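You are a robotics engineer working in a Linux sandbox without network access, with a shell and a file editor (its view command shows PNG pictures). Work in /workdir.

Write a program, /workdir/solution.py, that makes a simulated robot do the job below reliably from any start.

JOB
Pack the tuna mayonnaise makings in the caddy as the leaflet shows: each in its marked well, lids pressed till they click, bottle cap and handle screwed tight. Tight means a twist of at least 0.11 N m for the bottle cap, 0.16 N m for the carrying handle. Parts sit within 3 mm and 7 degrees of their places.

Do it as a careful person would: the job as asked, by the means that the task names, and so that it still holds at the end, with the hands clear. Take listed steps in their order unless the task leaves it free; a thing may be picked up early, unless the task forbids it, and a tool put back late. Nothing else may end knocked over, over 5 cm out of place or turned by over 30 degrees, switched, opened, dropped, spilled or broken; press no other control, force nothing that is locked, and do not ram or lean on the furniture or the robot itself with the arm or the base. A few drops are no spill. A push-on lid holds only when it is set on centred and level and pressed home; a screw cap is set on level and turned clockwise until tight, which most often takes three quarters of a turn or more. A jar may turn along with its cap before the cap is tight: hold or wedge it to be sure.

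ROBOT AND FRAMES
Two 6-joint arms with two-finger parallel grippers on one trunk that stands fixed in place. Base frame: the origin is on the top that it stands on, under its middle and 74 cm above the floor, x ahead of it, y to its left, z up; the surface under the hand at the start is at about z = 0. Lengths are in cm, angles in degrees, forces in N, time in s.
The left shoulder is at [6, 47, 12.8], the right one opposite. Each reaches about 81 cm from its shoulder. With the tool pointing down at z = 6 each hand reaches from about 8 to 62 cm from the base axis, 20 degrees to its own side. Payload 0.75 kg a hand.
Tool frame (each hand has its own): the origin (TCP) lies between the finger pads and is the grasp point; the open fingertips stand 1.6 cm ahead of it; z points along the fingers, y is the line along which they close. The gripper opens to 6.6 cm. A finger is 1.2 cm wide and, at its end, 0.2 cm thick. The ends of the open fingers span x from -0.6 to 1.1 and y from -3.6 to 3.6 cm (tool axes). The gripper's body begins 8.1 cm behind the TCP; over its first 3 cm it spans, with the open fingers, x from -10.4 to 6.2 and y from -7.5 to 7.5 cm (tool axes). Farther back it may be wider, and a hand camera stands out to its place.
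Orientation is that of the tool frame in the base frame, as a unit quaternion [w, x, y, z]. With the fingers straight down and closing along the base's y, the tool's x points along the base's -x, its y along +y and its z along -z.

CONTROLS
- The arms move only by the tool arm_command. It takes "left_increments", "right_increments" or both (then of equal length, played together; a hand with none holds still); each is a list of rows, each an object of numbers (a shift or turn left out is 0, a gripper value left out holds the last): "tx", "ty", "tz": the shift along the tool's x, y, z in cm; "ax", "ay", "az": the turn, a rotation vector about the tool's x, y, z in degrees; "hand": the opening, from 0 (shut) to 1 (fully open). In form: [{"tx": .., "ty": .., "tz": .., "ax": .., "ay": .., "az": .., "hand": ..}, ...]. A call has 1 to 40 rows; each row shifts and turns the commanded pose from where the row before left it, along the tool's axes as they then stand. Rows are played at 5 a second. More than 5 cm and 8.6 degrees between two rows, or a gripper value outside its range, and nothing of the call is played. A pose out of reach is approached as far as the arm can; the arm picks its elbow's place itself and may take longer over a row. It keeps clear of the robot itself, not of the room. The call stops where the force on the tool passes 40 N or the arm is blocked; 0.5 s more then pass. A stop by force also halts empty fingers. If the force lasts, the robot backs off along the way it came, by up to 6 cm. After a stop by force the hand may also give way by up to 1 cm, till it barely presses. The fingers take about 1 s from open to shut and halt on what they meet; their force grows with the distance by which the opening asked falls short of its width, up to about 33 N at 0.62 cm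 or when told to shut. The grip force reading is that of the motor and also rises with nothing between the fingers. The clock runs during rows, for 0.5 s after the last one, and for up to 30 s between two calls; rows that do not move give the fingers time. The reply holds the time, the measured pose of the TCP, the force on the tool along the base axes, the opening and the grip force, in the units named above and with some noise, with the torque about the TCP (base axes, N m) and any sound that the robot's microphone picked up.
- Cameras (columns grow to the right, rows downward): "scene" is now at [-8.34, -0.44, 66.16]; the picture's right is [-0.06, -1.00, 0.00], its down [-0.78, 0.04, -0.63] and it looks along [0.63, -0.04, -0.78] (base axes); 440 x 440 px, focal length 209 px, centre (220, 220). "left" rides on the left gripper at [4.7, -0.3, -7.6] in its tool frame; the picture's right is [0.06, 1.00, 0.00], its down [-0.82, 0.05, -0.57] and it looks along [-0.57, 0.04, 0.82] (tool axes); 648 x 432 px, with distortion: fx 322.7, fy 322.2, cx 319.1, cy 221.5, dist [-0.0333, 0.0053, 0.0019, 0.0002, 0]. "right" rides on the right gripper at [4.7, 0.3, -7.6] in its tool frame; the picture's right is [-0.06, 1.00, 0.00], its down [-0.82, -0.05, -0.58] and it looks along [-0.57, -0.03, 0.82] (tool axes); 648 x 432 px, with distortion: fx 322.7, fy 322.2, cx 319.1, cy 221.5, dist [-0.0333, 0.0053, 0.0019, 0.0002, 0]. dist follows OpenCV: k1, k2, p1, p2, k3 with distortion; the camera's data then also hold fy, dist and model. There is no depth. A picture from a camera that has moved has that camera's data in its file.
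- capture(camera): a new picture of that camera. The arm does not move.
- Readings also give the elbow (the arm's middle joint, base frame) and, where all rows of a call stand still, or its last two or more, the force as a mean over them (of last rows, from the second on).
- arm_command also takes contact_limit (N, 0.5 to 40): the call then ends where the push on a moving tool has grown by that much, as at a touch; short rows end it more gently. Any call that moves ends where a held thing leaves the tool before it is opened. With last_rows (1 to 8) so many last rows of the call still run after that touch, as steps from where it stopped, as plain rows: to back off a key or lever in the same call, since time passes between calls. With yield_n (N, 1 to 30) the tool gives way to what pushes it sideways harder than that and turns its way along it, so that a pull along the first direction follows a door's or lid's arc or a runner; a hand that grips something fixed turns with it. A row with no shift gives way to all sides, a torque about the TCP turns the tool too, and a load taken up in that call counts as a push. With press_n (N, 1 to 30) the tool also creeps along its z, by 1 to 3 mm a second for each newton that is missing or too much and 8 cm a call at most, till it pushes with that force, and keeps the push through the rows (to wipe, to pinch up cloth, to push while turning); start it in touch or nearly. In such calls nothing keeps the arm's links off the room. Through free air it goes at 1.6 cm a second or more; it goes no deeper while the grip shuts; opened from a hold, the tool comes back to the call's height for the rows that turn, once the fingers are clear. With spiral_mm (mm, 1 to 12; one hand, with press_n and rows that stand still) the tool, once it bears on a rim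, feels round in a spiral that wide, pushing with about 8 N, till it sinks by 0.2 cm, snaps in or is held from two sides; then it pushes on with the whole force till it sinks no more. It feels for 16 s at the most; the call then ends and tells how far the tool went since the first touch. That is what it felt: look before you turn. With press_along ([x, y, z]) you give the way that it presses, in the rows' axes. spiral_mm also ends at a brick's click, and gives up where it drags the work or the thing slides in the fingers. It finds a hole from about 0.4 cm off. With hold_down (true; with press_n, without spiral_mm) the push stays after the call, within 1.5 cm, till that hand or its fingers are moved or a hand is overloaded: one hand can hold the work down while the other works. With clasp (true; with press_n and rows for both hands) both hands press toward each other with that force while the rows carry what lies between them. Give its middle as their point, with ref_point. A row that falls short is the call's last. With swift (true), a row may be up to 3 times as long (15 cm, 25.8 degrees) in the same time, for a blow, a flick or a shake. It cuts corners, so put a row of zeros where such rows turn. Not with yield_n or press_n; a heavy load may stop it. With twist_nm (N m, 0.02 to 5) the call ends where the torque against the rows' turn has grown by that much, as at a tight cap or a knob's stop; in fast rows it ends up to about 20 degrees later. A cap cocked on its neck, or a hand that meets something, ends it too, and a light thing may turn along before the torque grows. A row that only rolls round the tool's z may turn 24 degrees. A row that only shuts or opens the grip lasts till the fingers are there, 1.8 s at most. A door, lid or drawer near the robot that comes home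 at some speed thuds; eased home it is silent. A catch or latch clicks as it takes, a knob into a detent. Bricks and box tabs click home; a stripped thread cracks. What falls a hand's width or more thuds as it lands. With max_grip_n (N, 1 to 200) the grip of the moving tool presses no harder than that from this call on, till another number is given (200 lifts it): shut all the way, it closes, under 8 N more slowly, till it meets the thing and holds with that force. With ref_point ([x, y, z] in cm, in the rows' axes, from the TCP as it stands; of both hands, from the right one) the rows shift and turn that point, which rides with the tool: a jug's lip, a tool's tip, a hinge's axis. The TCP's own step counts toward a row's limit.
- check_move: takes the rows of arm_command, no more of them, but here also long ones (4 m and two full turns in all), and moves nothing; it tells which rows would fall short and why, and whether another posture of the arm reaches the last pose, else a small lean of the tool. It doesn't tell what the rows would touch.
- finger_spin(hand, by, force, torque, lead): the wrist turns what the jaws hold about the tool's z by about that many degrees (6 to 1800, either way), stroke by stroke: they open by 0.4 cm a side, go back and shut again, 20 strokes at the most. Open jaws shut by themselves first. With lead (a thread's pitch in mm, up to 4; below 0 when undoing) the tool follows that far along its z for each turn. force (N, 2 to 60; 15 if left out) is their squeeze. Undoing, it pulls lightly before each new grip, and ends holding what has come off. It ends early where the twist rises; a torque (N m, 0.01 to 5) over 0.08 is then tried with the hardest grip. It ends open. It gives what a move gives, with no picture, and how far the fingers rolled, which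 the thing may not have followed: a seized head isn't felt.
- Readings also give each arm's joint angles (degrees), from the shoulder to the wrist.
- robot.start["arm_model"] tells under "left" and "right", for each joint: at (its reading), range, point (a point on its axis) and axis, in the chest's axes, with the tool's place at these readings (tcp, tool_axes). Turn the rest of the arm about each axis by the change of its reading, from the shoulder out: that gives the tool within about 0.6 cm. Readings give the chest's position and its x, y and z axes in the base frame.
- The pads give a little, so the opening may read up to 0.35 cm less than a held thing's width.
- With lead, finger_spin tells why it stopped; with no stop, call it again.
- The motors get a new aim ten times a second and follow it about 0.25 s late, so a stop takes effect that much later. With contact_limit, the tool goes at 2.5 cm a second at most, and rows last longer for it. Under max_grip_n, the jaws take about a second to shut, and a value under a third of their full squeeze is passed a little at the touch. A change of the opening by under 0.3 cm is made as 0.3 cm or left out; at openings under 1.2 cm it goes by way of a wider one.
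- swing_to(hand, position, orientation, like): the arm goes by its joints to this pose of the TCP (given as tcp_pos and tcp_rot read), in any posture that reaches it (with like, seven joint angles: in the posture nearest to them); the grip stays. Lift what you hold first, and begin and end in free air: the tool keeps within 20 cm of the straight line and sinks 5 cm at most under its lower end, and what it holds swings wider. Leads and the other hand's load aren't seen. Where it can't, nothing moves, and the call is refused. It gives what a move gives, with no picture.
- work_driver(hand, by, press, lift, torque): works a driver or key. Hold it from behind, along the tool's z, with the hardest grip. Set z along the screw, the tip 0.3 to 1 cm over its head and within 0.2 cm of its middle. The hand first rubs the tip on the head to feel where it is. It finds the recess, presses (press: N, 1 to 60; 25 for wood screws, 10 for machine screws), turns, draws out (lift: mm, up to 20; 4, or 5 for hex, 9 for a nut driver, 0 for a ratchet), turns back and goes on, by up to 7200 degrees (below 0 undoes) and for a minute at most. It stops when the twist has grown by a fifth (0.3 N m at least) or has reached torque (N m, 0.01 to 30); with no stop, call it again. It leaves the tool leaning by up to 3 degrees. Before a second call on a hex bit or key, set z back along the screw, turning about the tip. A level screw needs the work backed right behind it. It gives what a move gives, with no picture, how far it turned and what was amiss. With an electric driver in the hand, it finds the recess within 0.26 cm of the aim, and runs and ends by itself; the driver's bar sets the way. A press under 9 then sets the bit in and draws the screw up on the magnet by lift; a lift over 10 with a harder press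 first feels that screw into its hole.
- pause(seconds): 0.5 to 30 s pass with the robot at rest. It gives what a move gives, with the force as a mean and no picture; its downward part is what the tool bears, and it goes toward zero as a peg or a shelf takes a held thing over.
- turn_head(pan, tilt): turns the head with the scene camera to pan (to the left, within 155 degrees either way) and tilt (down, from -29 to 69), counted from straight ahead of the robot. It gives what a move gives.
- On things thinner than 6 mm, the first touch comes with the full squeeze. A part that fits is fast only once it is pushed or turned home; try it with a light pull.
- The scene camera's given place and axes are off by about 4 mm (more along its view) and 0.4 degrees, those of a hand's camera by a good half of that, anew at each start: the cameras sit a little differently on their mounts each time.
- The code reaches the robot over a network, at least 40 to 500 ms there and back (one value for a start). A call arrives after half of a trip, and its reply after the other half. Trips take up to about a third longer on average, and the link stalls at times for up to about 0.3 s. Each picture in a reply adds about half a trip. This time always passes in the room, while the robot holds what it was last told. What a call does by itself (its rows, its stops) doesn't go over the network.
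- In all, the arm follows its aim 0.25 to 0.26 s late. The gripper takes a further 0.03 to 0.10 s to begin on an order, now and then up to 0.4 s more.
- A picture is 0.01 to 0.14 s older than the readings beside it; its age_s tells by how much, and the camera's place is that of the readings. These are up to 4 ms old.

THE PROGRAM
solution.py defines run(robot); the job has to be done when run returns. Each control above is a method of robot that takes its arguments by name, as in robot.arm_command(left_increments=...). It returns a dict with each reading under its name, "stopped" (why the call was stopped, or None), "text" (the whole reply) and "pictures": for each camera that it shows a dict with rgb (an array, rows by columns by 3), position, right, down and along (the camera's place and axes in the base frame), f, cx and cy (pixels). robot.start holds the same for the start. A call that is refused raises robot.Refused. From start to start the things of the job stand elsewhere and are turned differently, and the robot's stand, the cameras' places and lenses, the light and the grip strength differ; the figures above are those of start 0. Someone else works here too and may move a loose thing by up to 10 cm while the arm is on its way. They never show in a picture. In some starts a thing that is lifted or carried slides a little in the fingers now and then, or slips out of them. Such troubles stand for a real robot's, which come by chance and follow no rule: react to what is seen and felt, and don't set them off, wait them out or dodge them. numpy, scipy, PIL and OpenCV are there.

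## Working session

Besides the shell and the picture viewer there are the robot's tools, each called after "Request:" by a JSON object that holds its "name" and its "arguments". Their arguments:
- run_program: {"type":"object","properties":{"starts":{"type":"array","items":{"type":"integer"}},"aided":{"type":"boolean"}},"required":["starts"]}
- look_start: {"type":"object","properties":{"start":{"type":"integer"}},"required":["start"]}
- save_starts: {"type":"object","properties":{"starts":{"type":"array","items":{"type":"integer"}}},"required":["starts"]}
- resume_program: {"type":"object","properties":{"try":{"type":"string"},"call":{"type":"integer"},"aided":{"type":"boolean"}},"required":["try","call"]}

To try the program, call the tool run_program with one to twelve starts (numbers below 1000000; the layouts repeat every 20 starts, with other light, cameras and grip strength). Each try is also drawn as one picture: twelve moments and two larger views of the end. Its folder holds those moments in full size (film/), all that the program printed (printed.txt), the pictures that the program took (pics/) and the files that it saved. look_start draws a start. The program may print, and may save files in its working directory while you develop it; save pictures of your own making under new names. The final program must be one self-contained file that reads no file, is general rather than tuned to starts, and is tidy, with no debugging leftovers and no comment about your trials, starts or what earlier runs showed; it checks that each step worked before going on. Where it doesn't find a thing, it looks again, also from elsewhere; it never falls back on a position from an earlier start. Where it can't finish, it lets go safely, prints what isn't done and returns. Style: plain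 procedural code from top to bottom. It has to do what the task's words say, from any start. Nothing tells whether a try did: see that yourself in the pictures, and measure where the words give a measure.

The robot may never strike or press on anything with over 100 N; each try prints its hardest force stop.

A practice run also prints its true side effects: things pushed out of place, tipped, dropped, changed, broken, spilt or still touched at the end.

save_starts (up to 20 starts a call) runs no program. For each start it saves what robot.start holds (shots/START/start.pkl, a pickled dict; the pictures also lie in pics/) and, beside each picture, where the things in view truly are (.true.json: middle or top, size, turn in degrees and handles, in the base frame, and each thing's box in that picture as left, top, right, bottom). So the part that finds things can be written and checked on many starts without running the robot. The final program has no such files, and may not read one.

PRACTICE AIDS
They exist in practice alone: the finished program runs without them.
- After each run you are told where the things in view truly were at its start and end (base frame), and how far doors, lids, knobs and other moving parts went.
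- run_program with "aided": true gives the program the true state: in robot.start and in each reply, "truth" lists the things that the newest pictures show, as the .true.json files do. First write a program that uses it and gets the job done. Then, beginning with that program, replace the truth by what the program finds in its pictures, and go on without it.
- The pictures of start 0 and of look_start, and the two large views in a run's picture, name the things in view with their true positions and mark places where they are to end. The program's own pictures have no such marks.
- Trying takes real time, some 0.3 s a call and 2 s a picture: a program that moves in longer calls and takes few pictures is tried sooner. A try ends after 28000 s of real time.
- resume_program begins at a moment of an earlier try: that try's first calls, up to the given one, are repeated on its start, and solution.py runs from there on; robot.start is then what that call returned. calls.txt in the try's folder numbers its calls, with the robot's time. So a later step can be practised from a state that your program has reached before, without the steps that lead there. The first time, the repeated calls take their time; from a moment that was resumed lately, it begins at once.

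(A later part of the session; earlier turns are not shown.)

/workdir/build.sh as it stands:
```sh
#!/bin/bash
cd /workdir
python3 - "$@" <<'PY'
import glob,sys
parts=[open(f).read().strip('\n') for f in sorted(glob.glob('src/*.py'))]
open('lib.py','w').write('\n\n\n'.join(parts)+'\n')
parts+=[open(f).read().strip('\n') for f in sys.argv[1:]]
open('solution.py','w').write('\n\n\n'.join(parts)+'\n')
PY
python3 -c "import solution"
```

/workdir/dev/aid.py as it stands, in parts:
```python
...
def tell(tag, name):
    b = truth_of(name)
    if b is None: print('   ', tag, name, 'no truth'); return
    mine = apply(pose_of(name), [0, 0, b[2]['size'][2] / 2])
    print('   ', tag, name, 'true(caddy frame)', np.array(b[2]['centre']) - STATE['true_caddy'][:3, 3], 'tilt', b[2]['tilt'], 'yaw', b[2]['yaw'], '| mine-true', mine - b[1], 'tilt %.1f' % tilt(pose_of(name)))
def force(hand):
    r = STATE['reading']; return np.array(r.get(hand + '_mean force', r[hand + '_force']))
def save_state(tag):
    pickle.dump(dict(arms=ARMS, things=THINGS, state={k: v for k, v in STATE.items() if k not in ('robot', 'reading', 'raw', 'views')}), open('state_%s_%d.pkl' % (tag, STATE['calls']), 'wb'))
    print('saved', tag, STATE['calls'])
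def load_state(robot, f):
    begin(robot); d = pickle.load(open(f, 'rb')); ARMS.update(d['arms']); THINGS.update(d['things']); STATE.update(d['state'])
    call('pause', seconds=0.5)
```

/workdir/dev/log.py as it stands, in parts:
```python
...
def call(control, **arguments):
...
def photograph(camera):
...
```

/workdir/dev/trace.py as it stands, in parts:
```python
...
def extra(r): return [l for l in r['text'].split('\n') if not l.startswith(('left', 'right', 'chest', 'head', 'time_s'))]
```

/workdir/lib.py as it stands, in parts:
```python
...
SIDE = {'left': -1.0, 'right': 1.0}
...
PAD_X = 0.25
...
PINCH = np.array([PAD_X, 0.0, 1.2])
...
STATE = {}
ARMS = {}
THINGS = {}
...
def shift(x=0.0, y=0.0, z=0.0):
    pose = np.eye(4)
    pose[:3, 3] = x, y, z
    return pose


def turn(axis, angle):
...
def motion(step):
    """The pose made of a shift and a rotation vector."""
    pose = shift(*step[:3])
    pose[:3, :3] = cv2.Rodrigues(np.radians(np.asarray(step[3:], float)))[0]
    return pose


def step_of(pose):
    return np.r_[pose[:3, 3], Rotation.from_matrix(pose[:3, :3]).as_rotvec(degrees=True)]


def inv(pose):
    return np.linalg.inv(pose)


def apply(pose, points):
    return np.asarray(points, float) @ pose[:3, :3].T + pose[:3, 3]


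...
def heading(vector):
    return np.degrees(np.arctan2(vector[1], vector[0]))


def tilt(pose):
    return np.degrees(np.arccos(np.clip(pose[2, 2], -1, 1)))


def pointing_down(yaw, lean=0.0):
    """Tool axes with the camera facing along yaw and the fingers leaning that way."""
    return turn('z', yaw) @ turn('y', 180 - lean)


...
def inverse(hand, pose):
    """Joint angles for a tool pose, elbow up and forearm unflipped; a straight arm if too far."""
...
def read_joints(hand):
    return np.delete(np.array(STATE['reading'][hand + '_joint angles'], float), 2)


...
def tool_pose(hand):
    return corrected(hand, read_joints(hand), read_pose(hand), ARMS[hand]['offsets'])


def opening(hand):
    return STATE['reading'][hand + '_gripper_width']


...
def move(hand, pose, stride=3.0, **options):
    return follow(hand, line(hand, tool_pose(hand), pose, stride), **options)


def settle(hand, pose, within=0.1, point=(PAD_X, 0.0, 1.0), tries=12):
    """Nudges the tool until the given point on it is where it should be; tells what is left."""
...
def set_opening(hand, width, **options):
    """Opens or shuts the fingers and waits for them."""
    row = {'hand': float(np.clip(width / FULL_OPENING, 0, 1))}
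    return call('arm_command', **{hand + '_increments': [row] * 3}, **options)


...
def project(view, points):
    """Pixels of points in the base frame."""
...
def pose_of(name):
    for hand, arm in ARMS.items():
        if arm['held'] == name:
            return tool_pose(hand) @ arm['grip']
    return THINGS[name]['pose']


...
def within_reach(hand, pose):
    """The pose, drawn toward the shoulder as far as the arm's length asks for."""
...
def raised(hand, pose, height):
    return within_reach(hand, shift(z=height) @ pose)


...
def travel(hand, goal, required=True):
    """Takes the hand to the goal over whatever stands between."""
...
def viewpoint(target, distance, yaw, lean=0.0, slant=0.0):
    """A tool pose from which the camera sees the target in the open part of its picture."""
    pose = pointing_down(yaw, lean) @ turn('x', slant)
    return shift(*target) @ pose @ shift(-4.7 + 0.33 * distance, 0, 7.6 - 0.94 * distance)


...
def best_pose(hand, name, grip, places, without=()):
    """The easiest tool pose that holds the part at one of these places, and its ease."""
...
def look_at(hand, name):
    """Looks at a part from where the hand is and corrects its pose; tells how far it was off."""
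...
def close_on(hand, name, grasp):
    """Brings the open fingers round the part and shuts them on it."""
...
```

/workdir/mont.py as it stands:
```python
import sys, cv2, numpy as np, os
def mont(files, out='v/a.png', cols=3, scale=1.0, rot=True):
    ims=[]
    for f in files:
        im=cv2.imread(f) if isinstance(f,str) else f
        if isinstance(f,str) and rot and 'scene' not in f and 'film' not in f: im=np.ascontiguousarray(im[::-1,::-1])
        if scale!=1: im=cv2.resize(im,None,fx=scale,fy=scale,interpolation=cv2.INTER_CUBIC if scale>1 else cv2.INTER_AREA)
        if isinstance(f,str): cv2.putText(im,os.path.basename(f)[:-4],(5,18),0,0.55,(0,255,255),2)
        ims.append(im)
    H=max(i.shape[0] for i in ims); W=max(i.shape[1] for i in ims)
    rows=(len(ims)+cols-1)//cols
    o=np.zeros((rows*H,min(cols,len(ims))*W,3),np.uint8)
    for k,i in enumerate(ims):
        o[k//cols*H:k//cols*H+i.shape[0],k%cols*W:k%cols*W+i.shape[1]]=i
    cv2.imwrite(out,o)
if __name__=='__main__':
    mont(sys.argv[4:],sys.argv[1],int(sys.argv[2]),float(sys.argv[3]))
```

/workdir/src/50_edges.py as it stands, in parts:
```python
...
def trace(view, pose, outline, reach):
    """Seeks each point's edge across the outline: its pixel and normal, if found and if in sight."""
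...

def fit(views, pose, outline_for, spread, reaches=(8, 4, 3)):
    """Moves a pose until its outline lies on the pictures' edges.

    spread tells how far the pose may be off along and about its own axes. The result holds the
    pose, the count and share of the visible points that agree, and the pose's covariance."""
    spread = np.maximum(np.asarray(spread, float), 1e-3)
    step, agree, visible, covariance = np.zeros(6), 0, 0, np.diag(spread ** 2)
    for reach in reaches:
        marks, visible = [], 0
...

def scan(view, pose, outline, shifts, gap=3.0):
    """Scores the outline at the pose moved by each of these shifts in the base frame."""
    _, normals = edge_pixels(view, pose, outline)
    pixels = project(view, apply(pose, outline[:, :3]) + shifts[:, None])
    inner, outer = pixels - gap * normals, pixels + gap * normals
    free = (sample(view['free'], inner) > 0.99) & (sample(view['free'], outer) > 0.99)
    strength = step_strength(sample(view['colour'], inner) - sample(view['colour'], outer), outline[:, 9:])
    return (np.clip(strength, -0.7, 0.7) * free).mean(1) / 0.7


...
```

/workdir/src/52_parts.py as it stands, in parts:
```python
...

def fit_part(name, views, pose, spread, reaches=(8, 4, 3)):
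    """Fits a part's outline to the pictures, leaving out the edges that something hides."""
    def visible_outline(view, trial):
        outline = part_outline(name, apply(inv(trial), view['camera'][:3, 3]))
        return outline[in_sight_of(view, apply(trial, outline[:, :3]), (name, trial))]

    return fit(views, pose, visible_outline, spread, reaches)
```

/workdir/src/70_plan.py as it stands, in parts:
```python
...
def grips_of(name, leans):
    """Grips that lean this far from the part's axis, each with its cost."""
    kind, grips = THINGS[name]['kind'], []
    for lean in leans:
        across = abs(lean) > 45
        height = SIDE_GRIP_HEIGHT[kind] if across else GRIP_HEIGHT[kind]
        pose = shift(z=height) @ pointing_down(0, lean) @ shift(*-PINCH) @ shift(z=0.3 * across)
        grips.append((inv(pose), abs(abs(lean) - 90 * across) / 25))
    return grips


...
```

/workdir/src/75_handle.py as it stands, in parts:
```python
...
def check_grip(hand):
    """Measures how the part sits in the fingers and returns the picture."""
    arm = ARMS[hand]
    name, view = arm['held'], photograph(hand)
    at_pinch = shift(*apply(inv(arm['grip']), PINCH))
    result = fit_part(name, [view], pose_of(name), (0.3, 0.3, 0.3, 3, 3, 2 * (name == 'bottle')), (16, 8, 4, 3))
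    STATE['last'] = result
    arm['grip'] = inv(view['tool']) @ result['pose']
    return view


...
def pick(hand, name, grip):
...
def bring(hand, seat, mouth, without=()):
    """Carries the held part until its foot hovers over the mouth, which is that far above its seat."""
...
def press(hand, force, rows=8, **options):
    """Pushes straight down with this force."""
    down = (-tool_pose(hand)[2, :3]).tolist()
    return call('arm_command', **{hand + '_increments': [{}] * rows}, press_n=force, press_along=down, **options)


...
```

View /workdir/start0/pics/000_scene.png

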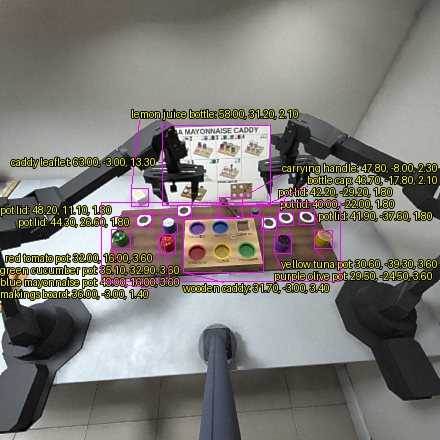

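```bash
cd /workdir && tail -40 runs/015_start0/printed.txt; tail -16 runs/015_start0/calls.txt | cut -c1-250
cat > dev/t7.py <<'EOF'
def mom(hand): return STATE['reading'][hand + '_moment']
def run(robot):
    load_state(robot, '/workdir/runs/015_start0/state_capset_401.pkl')
    hand = 'right'; STATE['tag'] = 'cap'
    for k in range(3):
        r = call('finger_spin', hand=hand, by=720, force=15, torque=0.25, lead=3.0)
        print(extra(r), r['stopped'], [k for k in r if not k.startswith(('left', 'right'))], mom(hand), opening(hand), read_joints(hand)); photograph(hand); tell('spun', 'cap'); tell('spun', 'bottle')
    THINGS['cap']['pose'] = pose_of('cap'); ARMS[hand]['held'] = None
    move(hand, raised(hand, tool_pose(hand), 5), 1.0); look_at(hand, 'cap')
    save_state('cap')
EOF
./build.sh dev/log.py dev/aid.py dev/trace.py dev/t7.py
```

```text
    [341] look 103 0.63 bottle true(caddy frame) [26.25 34.2  -2.1 ] tilt 90 yaw -55.0 | mine-true [ 0.01 -0.    0.03] tilt 90.2
    [345] closed left bottle 4.05 [ 0.15  0.05  0.57 -0.16  0.02  0.22] q [19.9 42.3 64.4 -3.2 73.8 55.3]
    [347] grip 67 0.60 bottle true(caddy frame) [26.15 34.3   0.5 ] tilt 91 yaw -56.0 | mine-true [ 0.07  0.08 -0.09] tilt 92.2
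    [351] grip 70 0.61 bottle true(caddy frame) [-17.25   3.8    7.5 ] tilt 1 yaw -171.0 | mine-true [ 0.04 -0.11  0.14] tilt 0.3
    [362] closed right bottle 3.99 [-0.19  0.   -0.04 -0.01 -0.59  0.44] q [ 78.9  26.1  71.2   4.1  80.1 -18.4]
    [368] grip 80 0.63 bottle true(caddy frame) [ -9.55 -18.3    8.5 ] tilt 1 yaw -171.0 | mine-true [ 0.    0.08 -0.32] tilt 0.4
    [370] grip 96 0.76 bottle true(caddy frame) [ 5.75 -8.6   8.8 ] tilt 1 yaw 90.0 | mine-true [ 0.03 -0.04 -0.52] tilt 1.5
    caddy 70 0.99 [-0.03 -0.1  -0.14 -0.01  0.01  0.16]
    [374] hover bottle true(caddy frame) [ 5.95 -8.5   5.1 ] tilt 0 yaw 90.0 | mine-true [-0.03 -0.06 -0.44] tilt 0.3
    down bottle true(caddy frame) [ 6.05 -8.3   3.9 ] tilt 1 yaw 90.0 | mine-true [ 0.03 -0.07 -0.51] tilt 0.8
    [376] press 6 F [-0.38 -0.68  6.27] tcp [ 6.57 -8.41  4.95]
    pressed bottle true(caddy frame) [ 6.05 -8.3   3.9 ] tilt 1 yaw 90.0 | mine-true [ 0.03 -0.08 -0.53] tilt 0.8
    [379] look 92 0.69 bottle true(caddy frame) [ 5.95 -8.5   2.5 ] tilt 0 yaw 90.0 | mine-true [ 0.01 -0.11 -0.24] tilt 0.4
saved bottle 379
    [382] look 52 0.68 cap true(caddy frame) [ 14.95 -14.8   -2.1 ] tilt 0 yaw 120.0 | mine-true [-0.15 -0.14  0.02] tilt 0.0
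    [386] closed right cap 2.88 [ 0.03 -0.07  0.2   0.18 -0.03 -0.01] q [34.8 34.2 76.8  2.4 67.7 -3.1]
    [388] grip 36 0.82 cap true(caddy frame) [ 14.85 -15.     0.4 ] tilt 1 yaw 119.0 | mine-true [-0.11 -0.08 -0.14] tilt 0.5
    [390] grip 36 0.80 cap true(caddy frame) [ 6.05 -8.6  12.  ] tilt 0 yaw 129.0 | mine-true [ 0.03 -0.04 -0.05] tilt 4.0
    caddy 71 0.71 [ 0.04 -0.08 -0.09 -0.    0.    0.02]
    [399] hover cap true(caddy frame) [ 5.85 -8.7   7.8 ] tilt 5 yaw 130.0 | mine-true [ 0.03 -0.02 -0.07] tilt 0.4
    down cap true(caddy frame) [ 5.95 -8.6   7.4 ] tilt 5 yaw 130.0 | mine-true [-0.09 -0.07 -0.07] tilt 0.6
    [401] press 5 F [0.58 0.23 5.88] tcp [ 6.05 -8.5   8.12]
    pressed cap true(caddy frame) [ 6.05 -8.5   6.9 ] tilt 0 yaw 128.0 | mine-true [-0.03 -0.06 -0.15] tilt 1.1
saved capset 401
['fingers rolled: 180.0', 'strokes: 4'] [0.03, 0.02, 0.01] 6.57 [47.7 20.9 80.9  1.3 72.3 -1.7]
    spun cap true(caddy frame) [ 5.95 -8.5   6.7 ] tilt 0 yaw -52.0 | mine-true [ 0.19 -0.21  0.13] tilt 0.6
    spun bottle true(caddy frame) [ 5.95 -8.5   2.5 ] tilt 0 yaw 88.0 | mine-true [ 0.01 -0.11 -0.24] tilt 0.4
['fingers rolled: 180.0', 'strokes: 3'] [0.0, -0.06, 0.08] 4.47 [48.  21.1 81.1  1.  72.8 -1.8]
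    spun cap true(caddy frame) [ 5.95 -8.5   6.6 ] tilt 0 yaw 128.0 | mine-true [-0.11 -0.28  0.01] tilt 0.8
    spun bottle true(caddy frame) [ 5.95 -8.5   2.5 ] tilt 0 yaw 87.0 | mine-true [ 0.01 -0.11 -0.24] tilt 0.4
['fingers rolled: 180.0', 'strokes: 3'] [-0.05, 0.06, 0.09] 4.47 [48.1 21.  81.2  1.2 72.2 -2. ]
    spun cap true(caddy frame) [ 5.95 -8.5   6.4 ] tilt 0 yaw -51.0 | mine-true [-0.09 -0.09  0.2 ] tilt 0.6
    spun bottle true(caddy frame) [ 5.95 -8.5   2.5 ] tilt 0 yaw 87.0 | mine-true [ 0.01 -0.11 -0.24] tilt 0.4
['fingers rolled: 180.0', 'strokes: 3'] [-0.01, 0.0, 0.02] 4.5 [48.1 21.1 80.9  1.2 72.6 85.5]
    spun cap true(caddy frame) [ 5.95 -8.5   6.3 ] tilt 0 yaw 135.0 | mine-true [-0.1   0.13  0.36] tilt 5.6
    spun bottle true(caddy frame) [ 5.95 -8.5   2.5 ] tilt 0 yaw 87.0 | mine-true [ 0.01 -0.11 -0.24] tilt 0.4
    [411] look 66 0.84 cap true(caddy frame) [ 5.95 -8.5   6.3 ] tilt 0 yaw 135.0 | mine-true [ 0.04 -0.08 -0.06] tilt 4.9
saved cap 411
396 667.3 s arm_command
397 668.1 s arm_command
398 668.8 s arm_command
399 669.6 s arm_command
400 670.8 s arm_command
401 673.0 s arm_command
402 710.3 s finger_spin
403 710.3 s capture
404 730.9 s finger_spin
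405 730.9 s capture
406 750.4 s finger_spin
407 750.5 s capture
408 769.0 s finger_spin
409 769.0 s capture
410 770.8 s arm_command
411 770.9 s capture
```

Request:
{"name": "resume_program", "arguments": {"try": "015_start0", "call": 401, "aided": true}}

```text
start 0: the program ran to its end; ended at 832 s after 9 calls; force stops 0; side effects: none; picture: runs/016_start0/film.png
truly, at the start (base frame, cm): red tomato pot middle [32.0, 16.0, 3.6], turned -90.0 degrees; yellow tuna pot middle [30.6, -39.3, 3.6], turned -165.0 degrees; green cucumber pot middle [35.1, 32.9, 3.6], turned 34.0 degrees; purple olive pot middle [29.5, -24.5, 3.6], turned 103.0 degrees; blue mayonnaise pot middle [40.0, 16.0, 3.6], turned -90.0 degrees; lemon juice bottle middle [58.0, 31.2, 2.1], turned -55.0 degrees; pot lid middle [40.0, -22.0, 1.8], turned -90.0 degrees; pot lid middle [41.9, -37.6, 1.8], turned 66.0 degrees; pot lid middle [44.3, 26.6, 1.8], turned 176.0 degrees; pot lid middle [48.2, 11.1, 1.8], turned -132.0 degrees; pot lid middle [42.2, -29.2, 1.8], turned -180.0 degrees; bottle cap middle [46.7, -17.8, 2.1], turned 120.0 degrees; carrying handle middle [47.8, -8.0, 2.3], turned -60.0 degrees; wooden caddy middle [31.7, -3.0, 3.4], turned -90.0 degrees; makings board middle [36.0, -3.0, 1.4], turned -90.0 degrees; caddy leaflet middle [63.0, -3.0, 13.3], turned -90.0 degrees
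truly, at the end (base frame, cm): red tomato pot middle [27.6, 5.6, 4.8], turned -101.0 degrees; yellow tuna pot middle [27.5, -2.9, 4.8], turned -120.0 degrees; green cucumber pot middle [27.7, -11.4, 4.8], turned -9.0 degrees; purple olive pot middle [37.7, 5.6, 4.8], turned 120.0 degrees; blue mayonnaise pot middle [37.7, -3.0, 4.8], turned -109.0 degrees; lemon juice bottle middle [37.8, -11.5, 6.7], turned 88.0 degrees; pot lid middle [37.7, -3.0, 7.0], turned -98.0 degrees; pot lid middle [27.7, -11.4, 7.0], turned 114.0 degrees; pot lid middle [27.5, -2.9, 7.0], turned 128.0 degrees; pot lid middle [37.7, 5.6, 7.0], turned -107.0 degrees; pot lid middle [27.6, 5.6, 7.0], turned -141.0 degrees; bottle cap middle [37.8, -11.5, 10.6], turned -43.0 degrees; carrying handle middle [47.8, -8.0, 2.3], turned -60.0 degrees; wooden caddy middle [31.8, -2.9, 3.4], turned -90.0 degrees; makings board middle [36.0, -3.0, 1.4], turned -90.0 degrees; caddy leaflet middle [63.0, -3.0, 13.3], turned -90.0 degrees
['fingers rolled: 332.0', 'strokes: 5'] None ['stopped', 'text', 'time_s', 'chest position', 'chest axes', 'head pan, tilt', 'fingers rolled', 'strokes', 'truth', 'pictures'] [0.04, -0.02, 0.0] 6.6 [ 47.6  22.3  80.9   2.2  71.6 175.3]
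    spun cap true(caddy frame) [ 5.95 -8.5   6.6 ] tilt 0 yaw 156.0 | mine-true [ 0.36  0.42 -0.84] tilt 8.3
    spun bottle true(caddy frame) [ 5.95 -8.5   2.5 ] tilt 0 yaw 87.0 | mine-true [ 0.01 -0.11 -0.24] tilt 0.4
   [405] finger_spin stopped: the twist at the wrist rose to the torque asked for
['fingers rolled: 26.0', 'strokes: 2', 'stopped: the twist at the wrist rose to the torque asked for'] the twist at the wrist rose to the torque asked for ['stopped', 'text', 'time_s', 'chest position', 'chest axes', 'head pan, tilt', 'fingers rolled', 'strokes', 'truth', 'pictures'] [0.03, 0.01, -0.09] 6.57 [ 47.7  23.3  80.2   2.5  73.  118.4]
    spun cap true(caddy frame) [ 6.05 -8.4   6.6 ] tilt 0 yaw 150.0 | mine-true [-0.21  0.28 -1.42] tilt 5.9
    spun bottle true(caddy frame) [ 6.05 -8.4   2.5 ] tilt 0 yaw 92.0 | mine-true [-0.09 -0.21 -0.24] tilt 0.4
   [407] finger_spin stopped: the twist at the wrist rose to the torque asked for
['fingers rolled: 198.0', 'strokes: 3', 'stopped: the twist at the wrist rose to the torque asked for'] the twist at the wrist rose to the torque asked for ['stopped', 'text', 'time_s', 'chest position', 'chest axes', 'head pan, tilt', 'fingers rolled', 'strokes', 'truth', 'pictures'] [0.0, 0.01, -0.06] 6.54 [47.7 22.9 80.4  1.9 73.3 77.3]
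    spun cap true(caddy frame) [ 6.05 -8.5   6.4 ] tilt 0 yaw -43.0 | mine-true [-0.27 -0.   -1.03] tilt 4.2
    spun bottle true(caddy frame) [ 6.05 -8.5   2.5 ] tilt 0 yaw 88.0 | mine-true [-0.09 -0.11 -0.24] tilt 0.4
    [410] look 62 0.79 cap true(caddy frame) [ 6.05 -8.5   6.4 ] tilt 0 yaw -43.0 | mine-true [-0.04 -0.06 -0.03] tilt 4.5
saved cap 410
```

```bash
cd /workdir && python3 - <<'EOF'
import re
s=open('src/50_edges.py').read()
old=s[s.index('def fit(views'):s.index('def scan(')]
new='''def fit(views, pose, outline_for, spread, reaches=(8, 4, 3), about=None):
    """Moves a pose until its outline lies on the pictures' edges.

    spread tells how far the pose may be off along and about its own axes, or those of the frame
    about. The result holds the pose, the count and share of the visible points that agree, and
    the covariance of the move."""
    about = pose if about is None else about
    inside = inv(about) @ pose
    spread = np.maximum(np.asarray(spread, float), 1e-3)
    step, agree, visible, covariance = np.zeros(6), 0, 0, np.diag(spread ** 2)
    for reach in reaches:
        marks, visible, now = [], 0, about @ motion(step) @ inside
        for view in views:
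            outline = outline_for(view, now)
            if len(outline):
                pixels, normals, found, in_sight = trace(view, now, outline, reach)
                found &= in_sight
                marks.append((view, outline[found, :3], pixels[found], normals[found]))
                visible += in_sight.sum()

        def misses(trial):
            moved = about @ motion(trial) @ inside
            return np.concatenate([np.zeros(0)] + [((project(seen, apply(moved, points)) - at) * across).sum(1)
                                                   for seen, points, at, across in marks])

        for _ in range(5):
            miss = misses(step)
            slopes = np.array([misses(step + nudge) - miss for nudge in 1e-3 * np.eye(6)]).T / 1e-3
            weights = 1 / (1 + (miss / (0.22 * reach)) ** 2) ** 1.5 / 2.0
            covariance = inv(slopes.T @ (slopes * weights[:, None]) + np.diag(spread ** -2.0))
            step = step - covariance @ (slopes.T @ (weights * miss) + step / spread ** 2)
        agree = int((np.abs(misses(step)) < 1.2).sum())
    return {'pose': about @ motion(step) @ inside, 'agree': agree, 'share': agree / max(visible, 1),
            'covariance': covariance}


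'''
s=s.replace(old,new); open('src/50_edges.py','w').write(s)
s=open('src/52_parts.py').read()
s=s.replace("def fit_part(name, views, pose, spread, reaches=(8, 4, 3)):","def fit_part(name, views, pose, spread, reaches=(8, 4, 3), about=None):").replace("visible_outline, spread, reaches)","visible_outline, spread, reaches, about)")
open('src/52_parts.py','w').write(s)
s=open('src/75_handle.py').read()
s=s.replace("""    at_pinch = shift(*apply(inv(arm['grip']), PINCH))
    result = fit_part(name, [view], pose_of(name), (0.3, 0.3, 0.3, 3, 3, 2 * (name == 'bottle')), (16, 8, 4, 3))
""","""    spread = (0.3, 0.08, 0.3, 0.4, 0.7 if name == 'cap' else 2.0, 0.5)
    result = fit_part(name, [view], pose_of(name), spread, (16, 8, 4, 3), view['tool'] @ shift(*PINCH))
""")
open('src/75_handle.py','w').write(s)
s=open('src/70_plan.py').read()
s=s.replace("""        pose = shift(z=height) @ pointing_down(0, lean) @ shift(*-PINCH) @ shift(z=0.3 * across)
""","""        on_axis = kind in ('cap', 'handle') and lean == 0
        pose = shift(z=height) @ pointing_down(0, lean) @ shift(*-PINCH) @ shift(PAD_X * on_axis, 0, 0.3 * across)
""")
open('src/70_plan.py','w').write(s)
EOF
cat > dev/t7.py <<'EOF'
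def mom(hand): return np.array(STATE['reading'][hand + '_moment'])
def roll(hand, angle, step=20.0, **options):
    count = int(np.ceil(abs(angle) / step))
    return call('arm_command', **{hand + '_increments': [{'az': angle / count}] * count + [{}] * 2}, **options)
def screw(hand, name, torque, strokes=5):
    arm = ARMS[hand]
    for k in range(strokes):
        q = read_joints(hand)[5]
        r = roll(hand, 150 - q, 10, press_n=4, twist_nm=torque)
        print('   stroke', k, 'from %.0f to %.0f' % (q, read_joints(hand)[5]), extra(r), mom(hand), force(hand), opening(hand), apply(inv(STATE['caddy']), tool_pose(hand)[:3, 3]))
        photograph(hand); tell('spun', name)
        if r['stopped']:
            for j in range(3):
                q = read_joints(hand)[5]
                r = roll(hand, min(30, 160 - q), 2, twist_nm=torque)
                print('     again from %.1f to %.1f' % (q, read_joints(hand)[5]), extra(r), mom(hand), force(hand), opening(hand))
                photograph(hand); tell('spun', name)
            break
        set_opening(hand, 4.4)
        roll(hand, -150 - read_joints(hand)[5], 22)
        print('     back', read_joints(hand), mom(hand), apply(inv(STATE['caddy']), tool_pose(hand)[:3, 3]))
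        call('arm_command', **{hand + '_increments': [{'hand': 0.0}] * 6}, max_grip_n=30)
def run(robot):
    load_state(robot, '/workdir/runs/015_start0/state_bottle_379.pkl')
    hand = 'right'; STATE['tag'] = 'cap'
    pick(hand, 'cap', grips_of('cap', [0])[0][0])
    seat = bring(hand, pose_of('bottle') @ shift(z=7.5), 1.0, ('bottle',))
    move(hand, shift(z=0.7) @ seat @ inv(ARMS[hand]['grip']), 0.3); tell('down', 'cap')
    press(hand, 5); save_state('capset')
    screw(hand, 'cap', 0.2)
    set_opening(hand, 5)
    THINGS['cap']['pose'] = pose_of('cap'); ARMS[hand]['held'] = None
    move(hand, raised(hand, tool_pose(hand), 5), 1.0); look_at(hand, 'cap')
    save_state('cap')
EOF
./build.sh dev/log.py dev/aid.py dev/trace.py dev/t7.py
```

```text
(no output)
```

Request:
{"name": "resume_program", "arguments": {"try": "015_start0", "call": 379, "aided": true}}

```text
start 0: the program ran to its end; ended at 726 s after 45 calls; force stops 0; side effects: none; picture: runs/017_start0/film.png
truly, at the start (base frame, cm): red tomato pot middle [32.0, 16.0, 3.6], turned -90.0 degrees; yellow tuna pot middle [30.6, -39.3, 3.6], turned -165.0 degrees; green cucumber pot middle [35.1, 32.9, 3.6], turned 34.0 degrees; purple olive pot middle [29.5, -24.5, 3.6], turned 103.0 degrees; blue mayonnaise pot middle [40.0, 16.0, 3.6], turned -90.0 degrees; lemon juice bottle middle [58.0, 31.2, 2.1], turned -55.0 degrees; pot lid middle [40.0, -22.0, 1.8], turned -90.0 degrees; pot lid middle [41.9, -37.6, 1.8], turned 66.0 degrees; pot lid middle [44.3, 26.6, 1.8], turned 176.0 degrees; pot lid middle [48.2, 11.1, 1.8], turned -132.0 degrees; pot lid middle [42.2, -29.2, 1.8], turned -180.0 degrees; bottle cap middle [46.7, -17.8, 2.1], turned 120.0 degrees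; carrying handle middle [47.8, -8.0, 2.3], turned -60.0 degrees; wooden caddy middle [31.7, -3.0, 3.4], turned -90.0 degrees; makings board middle [36.0, -3.0, 1.4], turned -90.0 degrees; caddy leaflet middle [63.0, -3.0, 13.3], turned -90.0 degrees
truly, at the end (base frame, cm): red tomato pot middle [27.5, 5.6, 4.8], turned -101.0 degrees; yellow tuna pot middle [27.5, -2.9, 4.8], turned -120.0 degrees; green cucumber pot middle [27.6, -11.4, 4.8], turned -9.0 degrees; purple olive pot middle [37.7, 5.5, 4.8], turned 120.0 degrees; blue mayonnaise pot middle [37.7, -3.1, 4.8], turned -109.0 degrees; lemon juice bottle middle [37.7, -11.5, 6.7], turned 88.0 degrees; pot lid middle [37.7, -3.1, 7.0], turned -98.0 degrees; pot lid middle [27.6, -11.4, 7.0], turned 114.0 degrees; pot lid middle [27.5, -2.9, 7.0], turned 128.0 degrees; pot lid middle [37.7, 5.5, 7.0], turned -107.0 degrees; pot lid middle [27.5, 5.6, 7.0], turned -141.0 degrees; bottle cap middle [37.7, -11.5, 10.6], turned -111.0 degrees; carrying handle middle [47.8, -8.0, 2.2], turned -60.0 degrees; wooden caddy middle [31.8, -3.0, 3.4], turned -90.0 degrees; makings board middle [36.0, -3.0, 1.4], turned -90.0 degrees; caddy leaflet middle [63.0, -3.0, 13.3], turned -90.0 degrees
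34.8 33.4 77.4  2.5 67.4  6.9]
    [393] grip 39 0.81 cap true(caddy frame) [ 14.85 -14.9    0.6 ] tilt 0 yaw 120.0 | mine-true [-0.14 -0.16 -0.09] tilt 0.5
    [395] grip 30 0.62 cap true(caddy frame) [ 5.95 -8.4  12.3 ] tilt 1 yaw 140.0 | mine-true [-0.   -0.11 -0.01] tilt 0.7
    caddy 72 0.69 [ 0.04 -0.1  -0.1   0.01  0.    0.04]
    [401] hover cap true(caddy frame) [ 6.05 -8.6   7.8 ] tilt 1 yaw 140.0 | mine-true [-0.02 -0.12 -0.05] tilt 0.5
    down cap true(caddy frame) [ 6.05 -8.6   7.3 ] tilt 1 yaw 140.0 | mine-true [-0.08 -0.08 -0.06] tilt 0.7
    [403] press 5 F [0.06 0.19 6.39] tcp [ 5.98 -8.6   8.39]
    pressed cap true(caddy frame) [ 6.05 -8.5   6.9 ] tilt 0 yaw 140.0 | mine-true [-0.02 -0.07 -0.07] tilt 1.3
saved capset 403
   stroke 0 from -1 to 149 [] [-0.14  0.04  0.12] [ 0.29 -0.1   7.9 ] 2.91 [ 5.98 -8.47  8.18]
    spun cap true(caddy frame) [ 6.05 -8.4   6.8 ] tilt 0 yaw -10.0 | mine-true [-0.04 -0.04 -0.19] tilt 2.6
     back [  47.5   22.9   78.8    2.4   75.4 -149.7] [-0.07  0.03 -0.07] [ 5.9  -8.59  7.57]
   stroke 1 from -150 to 150 [] [-0.1   0.01  0.1 ] [-1.89 -2.7   4.64] 2.88 [ 5.93 -8.65  7.2 ]
    spun cap true(caddy frame) [ 6.05 -8.5   6.5 ] tilt 0 yaw 50.0 | mine-true [-0.1  -0.12 -0.86] tilt 2.1
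     back [  47.5   23.5   79.6    2.5   74.1 -149.5] [-0.05  0.02 -0.05] [ 5.91 -8.52  6.72]
   [414] arm_command stopped: stopped in row 8 (right hand): the torque grew by the amount asked; the commanded pose is now the measured one
   stroke 2 from -150 to -78 ['stopped in row 8 (right hand): the torque grew by the amount asked; the commanded pose is now the measured one'] [-0.02  0.1  -0.08] [-0.8  0.   2. ] 2.88 [ 5.85 -8.56  6.66]
    spun cap true(caddy frame) [ 5.95 -8.5   6.5 ] tilt 1 yaw -22.0 | mine-true [-0.07 -0.02 -1.4 ] tilt 1.3
     again from -77.7 to -49.2 [] [-0.18  0.05  0.2 ] [1.97 0.96 1.04] 2.88
    spun cap true(caddy frame) [ 5.95 -8.5   6.4 ] tilt 1 yaw -51.0 | mine-true [-0.05 -0.06 -1.31] tilt 1.1
     again from -49.2 to -18.9 [] [ 0.11 -0.04  0.2 ] [-1.04 -1.61 -1.22] 2.88
    spun cap true(caddy frame) [ 5.95 -8.5   6.4 ] tilt 1 yaw -81.0 | mine-true [-0.07 -0.05 -1.31] tilt 0.9
     again from -18.9 to 11.2 [] [0.05 0.04 0.21] [ 0.42  0.35 -1.06] 2.91
    spun cap true(caddy frame) [ 5.95 -8.6   6.4 ] tilt 1 yaw -111.0 | mine-true [-0.08  0.02 -1.32] tilt 0.8
    [424] look 35 0.45 cap true(caddy frame) [ 5.95 -8.5   6.4 ] tilt 0 yaw -111.0 | mine-true [ 0.29  0.08 -0.69] tilt 1.2
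saved cap 424
```

```bash
cd /workdir && cat > dev/t7.py <<'EOF'
def mom(hand): return np.array(STATE['reading'][hand + '_moment'])
def where(hand): return apply(inv(STATE['caddy']), tool_pose(hand)[:3, 3])
def roll(hand, angle, step=20.0, **options):
    count = int(np.ceil(abs(angle) / step))
    return call('arm_command', **{hand + '_increments': [{'az': angle / count}] * count + [{}] * 2}, **options)
def stroke(hand, angle, step, pitch, **options):
    count = int(np.ceil(abs(angle) / step))
    return call('arm_command', **{hand + '_increments': [{'az': angle / count, 'tz': pitch * angle / 360 / count}] * count}, **options)
def screw(hand, name, torque, pitch, strokes=5):
    arm = ARMS[hand]
    axis = tool_pose(hand)
    for k in range(strokes):
        q = read_joints(hand)[5]
        r = stroke(hand, 150 - q, 8, pitch, twist_nm=torque)
        turned = read_joints(hand)[5] - q
        print('   stroke', k, 'from %.0f to %.0f' % (q, read_joints(hand)[5]), extra(r), mom(hand), force(hand), opening(hand), where(hand))
        photograph(hand); tell('spun', name)
        if r['stopped']:
            for j in range(4):
                q = read_joints(hand)[5]
                r = stroke(hand, min(30, 160 - q), 2, pitch, twist_nm=torque)
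                print('     again from %.1f to %.1f' % (q, read_joints(hand)[5]), extra(r), mom(hand), force(hand), opening(hand))
                photograph(hand); tell('spun', name)
            break
        axis = axis @ shift(z=pitch * turned / 360)
        set_opening(hand, 4.6)
        roll(hand, -150 - read_joints(hand)[5], 22)
        goal = axis @ turn('z', step_of(inv(axis) @ tool_pose(hand))[5])
        settle(hand, goal, 0.1, (0, 0, 1))
        print('     back', read_joints(hand), mom(hand), where(hand))
        call('arm_command', **{hand + '_increments': [{'hand': 0.0}] * 6}, max_grip_n=30)
def run(robot):
    load_state(robot, '/workdir/runs/017_start0/state_capset_403.pkl')
    hand = 'right'; STATE['tag'] = 'cap'
    screw(hand, 'cap', 0.2, 0.3)
    set_opening(hand, 5)
    THINGS['cap']['pose'] = pose_of('cap'); ARMS[hand]['held'] = None
    move(hand, raised(hand, tool_pose(hand), 5), 1.0); look_at(hand, 'cap')
    save_state('cap')
EOF
./build.sh dev/log.py dev/aid.py dev/trace.py dev/t7.py
```

```text
(no output)
```

Request:
{"name": "resume_program", "arguments": {"try": "017_start0", "call": 403, "aided": true}}

```text
start 0: the program ran to its end; ended at 725 s after 27 calls; force stops 0; side effects: none; picture: runs/018_start0/film.png
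truly, at the start (base frame, cm): red tomato pot middle [32.0, 16.0, 3.6], turned -90.0 degrees; yellow tuna pot middle [30.6, -39.3, 3.6], turned -165.0 degrees; green cucumber pot middle [35.1, 32.9, 3.6], turned 34.0 degrees; purple olive pot middle [29.5, -24.5, 3.6], turned 103.0 degrees; blue mayonnaise pot middle [40.0, 16.0, 3.6], turned -90.0 degrees; lemon juice bottle middle [58.0, 31.2, 2.1], turned -55.0 degrees; pot lid middle [40.0, -22.0, 1.8], turned -90.0 degrees; pot lid middle [41.9, -37.6, 1.8], turned 66.0 degrees; pot lid middle [44.3, 26.6, 1.8], turned 176.0 degrees; pot lid middle [48.2, 11.1, 1.8], turned -132.0 degrees; pot lid middle [42.2, -29.2, 1.8], turned -180.0 degrees; bottle cap middle [46.7, -17.8, 2.1], turned 120.0 degrees; carrying handle middle [47.8, -8.0, 2.3], turned -60.0 degrees; wooden caddy middle [31.7, -3.0, 3.4], turned -90.0 degrees; makings board middle [36.0, -3.0, 1.4], turned -90.0 degrees; caddy leaflet middle [63.0, -3.0, 13.3], turned -90.0 degrees
truly, at the end (base frame, cm): red tomato pot middle [27.5, 5.6, 4.8], turned -101.0 degrees; yellow tuna pot middle [27.5, -2.9, 4.8], turned -120.0 degrees; green cucumber pot middle [27.6, -11.4, 4.8], turned -9.0 degrees; purple olive pot middle [37.7, 5.5, 4.8], turned 120.0 degrees; blue mayonnaise pot middle [37.7, -3.1, 4.8], turned -109.0 degrees; lemon juice bottle middle [37.7, -11.5, 6.7], turned 88.0 degrees; pot lid middle [37.7, -3.1, 7.0], turned -98.0 degrees; pot lid middle [27.6, -11.4, 7.0], turned 114.0 degrees; pot lid middle [27.5, -2.9, 7.0], turned 128.0 degrees; pot lid middle [37.7, 5.5, 7.0], turned -107.0 degrees; pot lid middle [27.5, 5.6, 7.0], turned -141.0 degrees; bottle cap middle [37.7, -11.5, 10.5], turned 138.0 degrees; carrying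 handle middle [47.8, -8.0, 2.2], turned -60.0 degrees; wooden caddy middle [31.8, -3.0, 3.4], turned -90.0 degrees; makings board middle [36.0, -3.0, 1.4], turned -90.0 degrees; caddy leaflet middle [63.0, -3.0, 13.3], turned -90.0 degrees
] tilt 1 yaw 52.0 | mine-true [-0.04 -0.06 -0.06] tilt 2.3
     back [  47.3   22.5   78.5    2.4   75.5 -149.2] [ 0.01  0.02 -0.03] [ 6.09 -8.58  8.1 ]
   [418] arm_command stopped: stopped in row 37 (right hand): the torque grew by the amount asked; the commanded pose is now the measured one
   stroke 2 from -149 to 136 ['stopped in row 37 (right hand): the torque grew by the amount asked; the commanded pose is now the measured one'] [ 0.04  0.03 -0.07] [-1.2 -0.1  0.4] 2.85 [ 5.9  -8.43  7.85]
    spun cap true(caddy frame) [ 5.95 -8.5   6.3 ] tilt 0 yaw 139.0 | mine-true [-0.02  0.1  -0.02] tilt 2.5
   [420] arm_command stopped: stopped in row 4 (right hand): the torque grew by the amount asked; the commanded pose is now the measured one
     again from 136.1 to 139.2 ['stopped in row 4 (right hand): the torque grew by the amount asked; the commanded pose is now the measured one'] [-0.01  0.02 -0.07] [ 0.  -0.3 -0.1] 2.85
    spun cap true(caddy frame) [ 5.95 -8.5   6.3 ] tilt 0 yaw 138.0 | mine-true [-0.03  0.06 -0.01] tilt 2.5
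   [422] arm_command stopped: stopped in row 3 (right hand): the torque grew by the amount asked; the commanded pose is now the measured one
     again from 139.2 to 140.9 ['stopped in row 3 (right hand): the torque grew by the amount asked; the commanded pose is now the measured one'] [ 0.01  0.04 -0.08] [-1.2  0.1  0.1] 2.85
    spun cap true(caddy frame) [ 5.95 -8.5   6.3 ] tilt 0 yaw 138.0 | mine-true [-0.03  0.05 -0.01] tilt 2.4
   [424] arm_command stopped: stopped in row 4 (right hand): the torque grew by the amount asked; the commanded pose is now the measured one
     again from 140.9 to 142.7 ['stopped in row 4 (right hand): the torque grew by the amount asked; the commanded pose is now the measured one'] [ 0.03  0.11 -0.1 ] [-1.2 -0.9  0. ] 2.85
    spun cap true(caddy frame) [ 5.95 -8.5   6.3 ] tilt 0 yaw 138.0 | mine-true [-0.04  0.06 -0.03] tilt 2.4
   [426] arm_command stopped: stopped in row 4 (right hand): the torque grew by the amount asked; the commanded pose is now the measured one
     again from 142.7 to 145.0 ['stopped in row 4 (right hand): the torque grew by the amount asked; the commanded pose is now the measured one'] [ 0.03  0.05 -0.12] [-1.  -0.6 -0.2] 2.85
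    spun cap true(caddy frame) [ 5.95 -8.5   6.3 ] tilt 0 yaw 138.0 | mine-true [-0.05  0.08 -0.02] tilt 2.4
    [430] look 53 0.68 cap true(caddy frame) [ 5.95 -8.5   6.3 ] tilt 0 yaw 138.0 | mine-true [ 0.02 -0.05  0.02] tilt 2.4
saved cap 430
```

```bash
cd /workdir
cat > dev/t8.py <<'EOF'
def mom(hand): return np.array(STATE['reading'][hand + '_moment'])
def where(hand): return apply(inv(STATE['caddy']), tool_pose(hand)[:3, 3])
def azimuth(hand, name):
    h = {'bottle': 8.5, 'handle': 13}[name]; c = apply(pose_of(name), [0, 0, h / 2])
    travel(hand, within_reach(hand, viewpoint(c, 23, heading(c - ARMS[hand]['shoulder']), 15))); v = photograph(hand)
    rs = [fit_part(name, [v], shift(*c) @ turn('z', az) @ turn('y', 90 if name == 'bottle' else 87) @ shift(z=-h / 2), (.1, .5, .5, 6, 2, 0), (12, 6, 3)) for az in range(0, 360, 12)]
    THINGS[name]['pose'] = max(rs, key=lambda r: r['agree'])['pose']
    print('azimuth', heading(THINGS[name]['pose'][:3, 2]), tilt(THINGS[name]['pose']), max(r['agree'] for r in rs))
def lying_at(name, spot, direction):
    return shift(spot[0], spot[1], 1.3) @ turn('z', direction) @ turn('y', 86.5) @ shift(z=-7)
def run(robot):
    load_state(robot, '/workdir/runs/018_start0/state_cap_430.pkl')
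    hand = 'right'; STATE['tag'] = 'cap'
    grasp = tool_pose(hand); grasp[:3, 3] += apply(pose_of('cap'), [0, 0, 0.95]) - apply(grasp, [0, 0, 1.2])
    grasp = grasp @ turn('z', -90)
    close_on(hand, 'cap', grasp)
    for squeeze in (15, 22, 33):
        set_opening(hand, 4.0)
        call('arm_command', **{hand + '_increments': [{'hand': 0.0}] * 6}, max_grip_n=squeeze)
        for k in range(3):
            r = call('arm_command', **{hand + '_increments': [{'az': 0.5}] * 3})
            print(squeeze, 'q6', read_joints(hand)[5], mom(hand), r['right_grip_force'], extra(r))
    photograph(hand); tell('after', 'cap')
    set_opening(hand, 5); move(hand, raised(hand, tool_pose(hand), 5), 1.0)
    STATE['tag'] = 'handle'
    azimuth('right', 'handle'); tell('az', 'handle')
    for hand in SIDE:
        for grip, cost in grips_of('handle', (90, 75, 105, 60, 120, -90, -75, -105, -60, -120)):
            p, s = best_pose(hand, 'handle', grip, [pose_of('handle')])
            print(hand, step_of(grip)[3:], s, None if p is None else (180 - tilt(p), inverse(hand, p)))
    save_state('az')
EOF
./build.sh dev/log.py dev/aid.py dev/trace.py dev/t8.py
```

```text
(no output)
```

Request:
{"name": "resume_program", "arguments": {"try": "018_start0", "call": 430, "aided": true}}

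```text
start 0: the program ran to its end; ended at 766 s after 28 calls; force stops 0; side effects: none; picture: runs/019_start0/film.png
truly, at the start (base frame, cm): red tomato pot middle [32.0, 16.0, 3.6], turned -90.0 degrees; yellow tuna pot middle [30.6, -39.3, 3.6], turned -165.0 degrees; green cucumber pot middle [35.1, 32.9, 3.6], turned 34.0 degrees; purple olive pot middle [29.5, -24.5, 3.6], turned 103.0 degrees; blue mayonnaise pot middle [40.0, 16.0, 3.6], turned -90.0 degrees; lemon juice bottle middle [58.0, 31.2, 2.1], turned -55.0 degrees; pot lid middle [40.0, -22.0, 1.8], turned -90.0 degrees; pot lid middle [41.9, -37.6, 1.8], turned 66.0 degrees; pot lid middle [44.3, 26.6, 1.8], turned 176.0 degrees; pot lid middle [48.2, 11.1, 1.8], turned -132.0 degrees; pot lid middle [42.2, -29.2, 1.8], turned -180.0 degrees; bottle cap middle [46.7, -17.8, 2.1], turned 120.0 degrees; carrying handle middle [47.8, -8.0, 2.3], turned -60.0 degrees; wooden caddy middle [31.7, -3.0, 3.4], turned -90.0 degrees; makings board middle [36.0, -3.0, 1.4], turned -90.0 degrees; caddy leaflet middle [63.0, -3.0, 13.3], turned -90.0 degrees
truly, at the end (base frame, cm): red tomato pot middle [27.5, 5.6, 4.8], turned -101.0 degrees; yellow tuna pot middle [27.5, -2.9, 4.8], turned -120.0 degrees; green cucumber pot middle [27.6, -11.4, 4.8], turned -9.0 degrees; purple olive pot middle [37.7, 5.5, 4.8], turned 120.0 degrees; blue mayonnaise pot middle [37.7, -3.1, 4.8], turned -109.0 degrees; lemon juice bottle middle [37.7, -11.5, 6.7], turned 87.0 degrees; pot lid middle [37.7, -3.1, 7.0], turned -98.0 degrees; pot lid middle [27.6, -11.4, 7.0], turned 114.0 degrees; pot lid middle [27.5, -2.9, 7.0], turned 128.0 degrees; pot lid middle [37.7, 5.5, 7.0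], turned -107.0 degrees; pot lid middle [27.5, 5.6, 7.0], turned -141.0 degrees; bottle cap middle [37.7, -11.5, 10.5], turned 137.0 degrees; carrying handle middle [47.8, -8.0, 2.2], turned -60.0 degrees; makings board middle [36.0, -3.0, 1.4], turned -90.0 degrees; wooden caddy middle [31.8, -3.0, 3.4], turned -90.0 degrees; caddy leaflet middle [63.0, -3.0, 13.3], turned -90.0 degrees
    [438] closed right cap 2.91 [-0.06 -0.    0.14  0.22  0.12  0.19] q [47.5 23.1 78.7  2.3 75.4 54.5]
15 q6 55.7 [0.01 0.08 0.15] 12.5 []
15 q6 57.1 [ 0.06 -0.09  0.22] 13.6 []
15 q6 58.7 [-0.02  0.08  0.23] 12.9 []
22 q6 60.0 [-0.21  0.13  0.19] 19.4 []
22 q6 61.4 [ 0.08 -0.1   0.2 ] 19.1 []
22 q6 62.9 [-0.15  0.02  0.23] 19.9 []
33 q6 64.3 [-0.03  0.06  0.32] 32.9 []
33 q6 66.1 [-0.02  0.05  0.3 ] 33.4 []
33 q6 67.1 [-0.27  0.01  0.35] 32.8 []
    after cap true(caddy frame) [ 5.95 -8.5   6.3 ] tilt 0 yaw 137.0 | mine-true [ 0.02 -0.05  0.02] tilt 2.4
azimuth 30.784323132846524 90.26840831968138 90
    az handle true(caddy frame) [16.05 -5.   -2.  ] tilt 89 yaw -60.0 | mine-true [ 0.14 -0.   -0.29] tilt 90.3
left [ -0. -90.  -0.] -inf None
left [  -0. -105.   -0.] -inf None
left [  0. -75.   0.] -inf None
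left [  -0. -120.   -0.] -inf None
left [  0. -60.   0.] -inf None
left [ 0. 90.  0.] -inf None
left [  0. 105.   0.] -inf None
left [-0. 75.  0.] -inf None
left [  0. 120.   0.] -inf None
left [-0. 60.  0.] -inf None
right [ -0. -90.  -0.] 2.1769205254587276 (np.float64(0.29585764924337354), array([42.63, 54.89, 39.57,  0.18, 85.77, 11.84]))
right [  -0. -105.   -0.] -inf None
right [  0. -75.   0.] -inf None
right [  -0. -120.   -0.] -inf None
right [  0. -60.   0.] -inf None
right [ 0. 90.  0.] -inf None
right [  0. 105.   0.] -inf None
right [-0. 75.  0.] -inf None
right [  0. 120.   0.] -inf None
right [-0. 60.  0.] -inf None
saved az 458
```

```bash
cd /workdir && cat runs/019_start0/printed.txt | cut -c1-200; python3 mont.py v/a.png 1 1.5 $(ls runs/019_start0/pics/*right.png | tail -1)
```

```text
    [438] closed right cap 2.91 [-0.06 -0.    0.14  0.22  0.12  0.19] q [47.5 23.1 78.7  2.3 75.4 54.5]
15 q6 55.7 [0.01 0.08 0.15] 12.5 []
15 q6 57.1 [ 0.06 -0.09  0.22] 13.6 []
15 q6 58.7 [-0.02  0.08  0.23] 12.9 []
22 q6 60.0 [-0.21  0.13  0.19] 19.4 []
22 q6 61.4 [ 0.08 -0.1   0.2 ] 19.1 []
22 q6 62.9 [-0.15  0.02  0.23] 19.9 []
33 q6 64.3 [-0.03  0.06  0.32] 32.9 []
33 q6 66.1 [-0.02  0.05  0.3 ] 33.4 []
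33 q6 67.1 [-0.27  0.01  0.35] 32.8 []
    after cap true(caddy frame) [ 5.95 -8.5   6.3 ] tilt 0 yaw 137.0 | mine-true [ 0.02 -0.05  0.02] tilt 2.4
azimuth 30.784323132846524 90.26840831968138 90
    az handle true(caddy frame) [16.05 -5.   -2.  ] tilt 89 yaw -60.0 | mine-true [ 0.14 -0.   -0.29] tilt 90.3
left [ -0. -90.  -0.] -inf None
left [  -0. -105.   -0.] -inf None
left [  0. -75.   0.] -inf None
left [  -0. -120.   -0.] -inf None
left [  0. -60.   0.] -inf None
left [ 0. 90.  0.] -inf None
left [  0. 105.   0.] -inf None
left [-0. 75.  0.] -inf None
left [  0. 120.   0.] -inf None
left [-0. 60.  0.] -inf None
right [ -0. -90.  -0.] 2.1769205254587276 (np.float64(0.29585764924337354), array([42.63, 54.89, 39.57,  0.18, 85.77, 11.84]))
right [  -0. -105.   -0.] -inf None
right [  0. -75.   0.] -inf None
right [  -0. -120.   -0.] -inf None
right [  0. -60.   0.] -inf None
right [ 0. 90.  0.] -inf None
right [  0. 105.   0.] -inf None
right [-0. 75.  0.] -inf None
right [  0. 120.   0.] -inf None
right [-0. 60.  0.] -inf None
saved az 458
```

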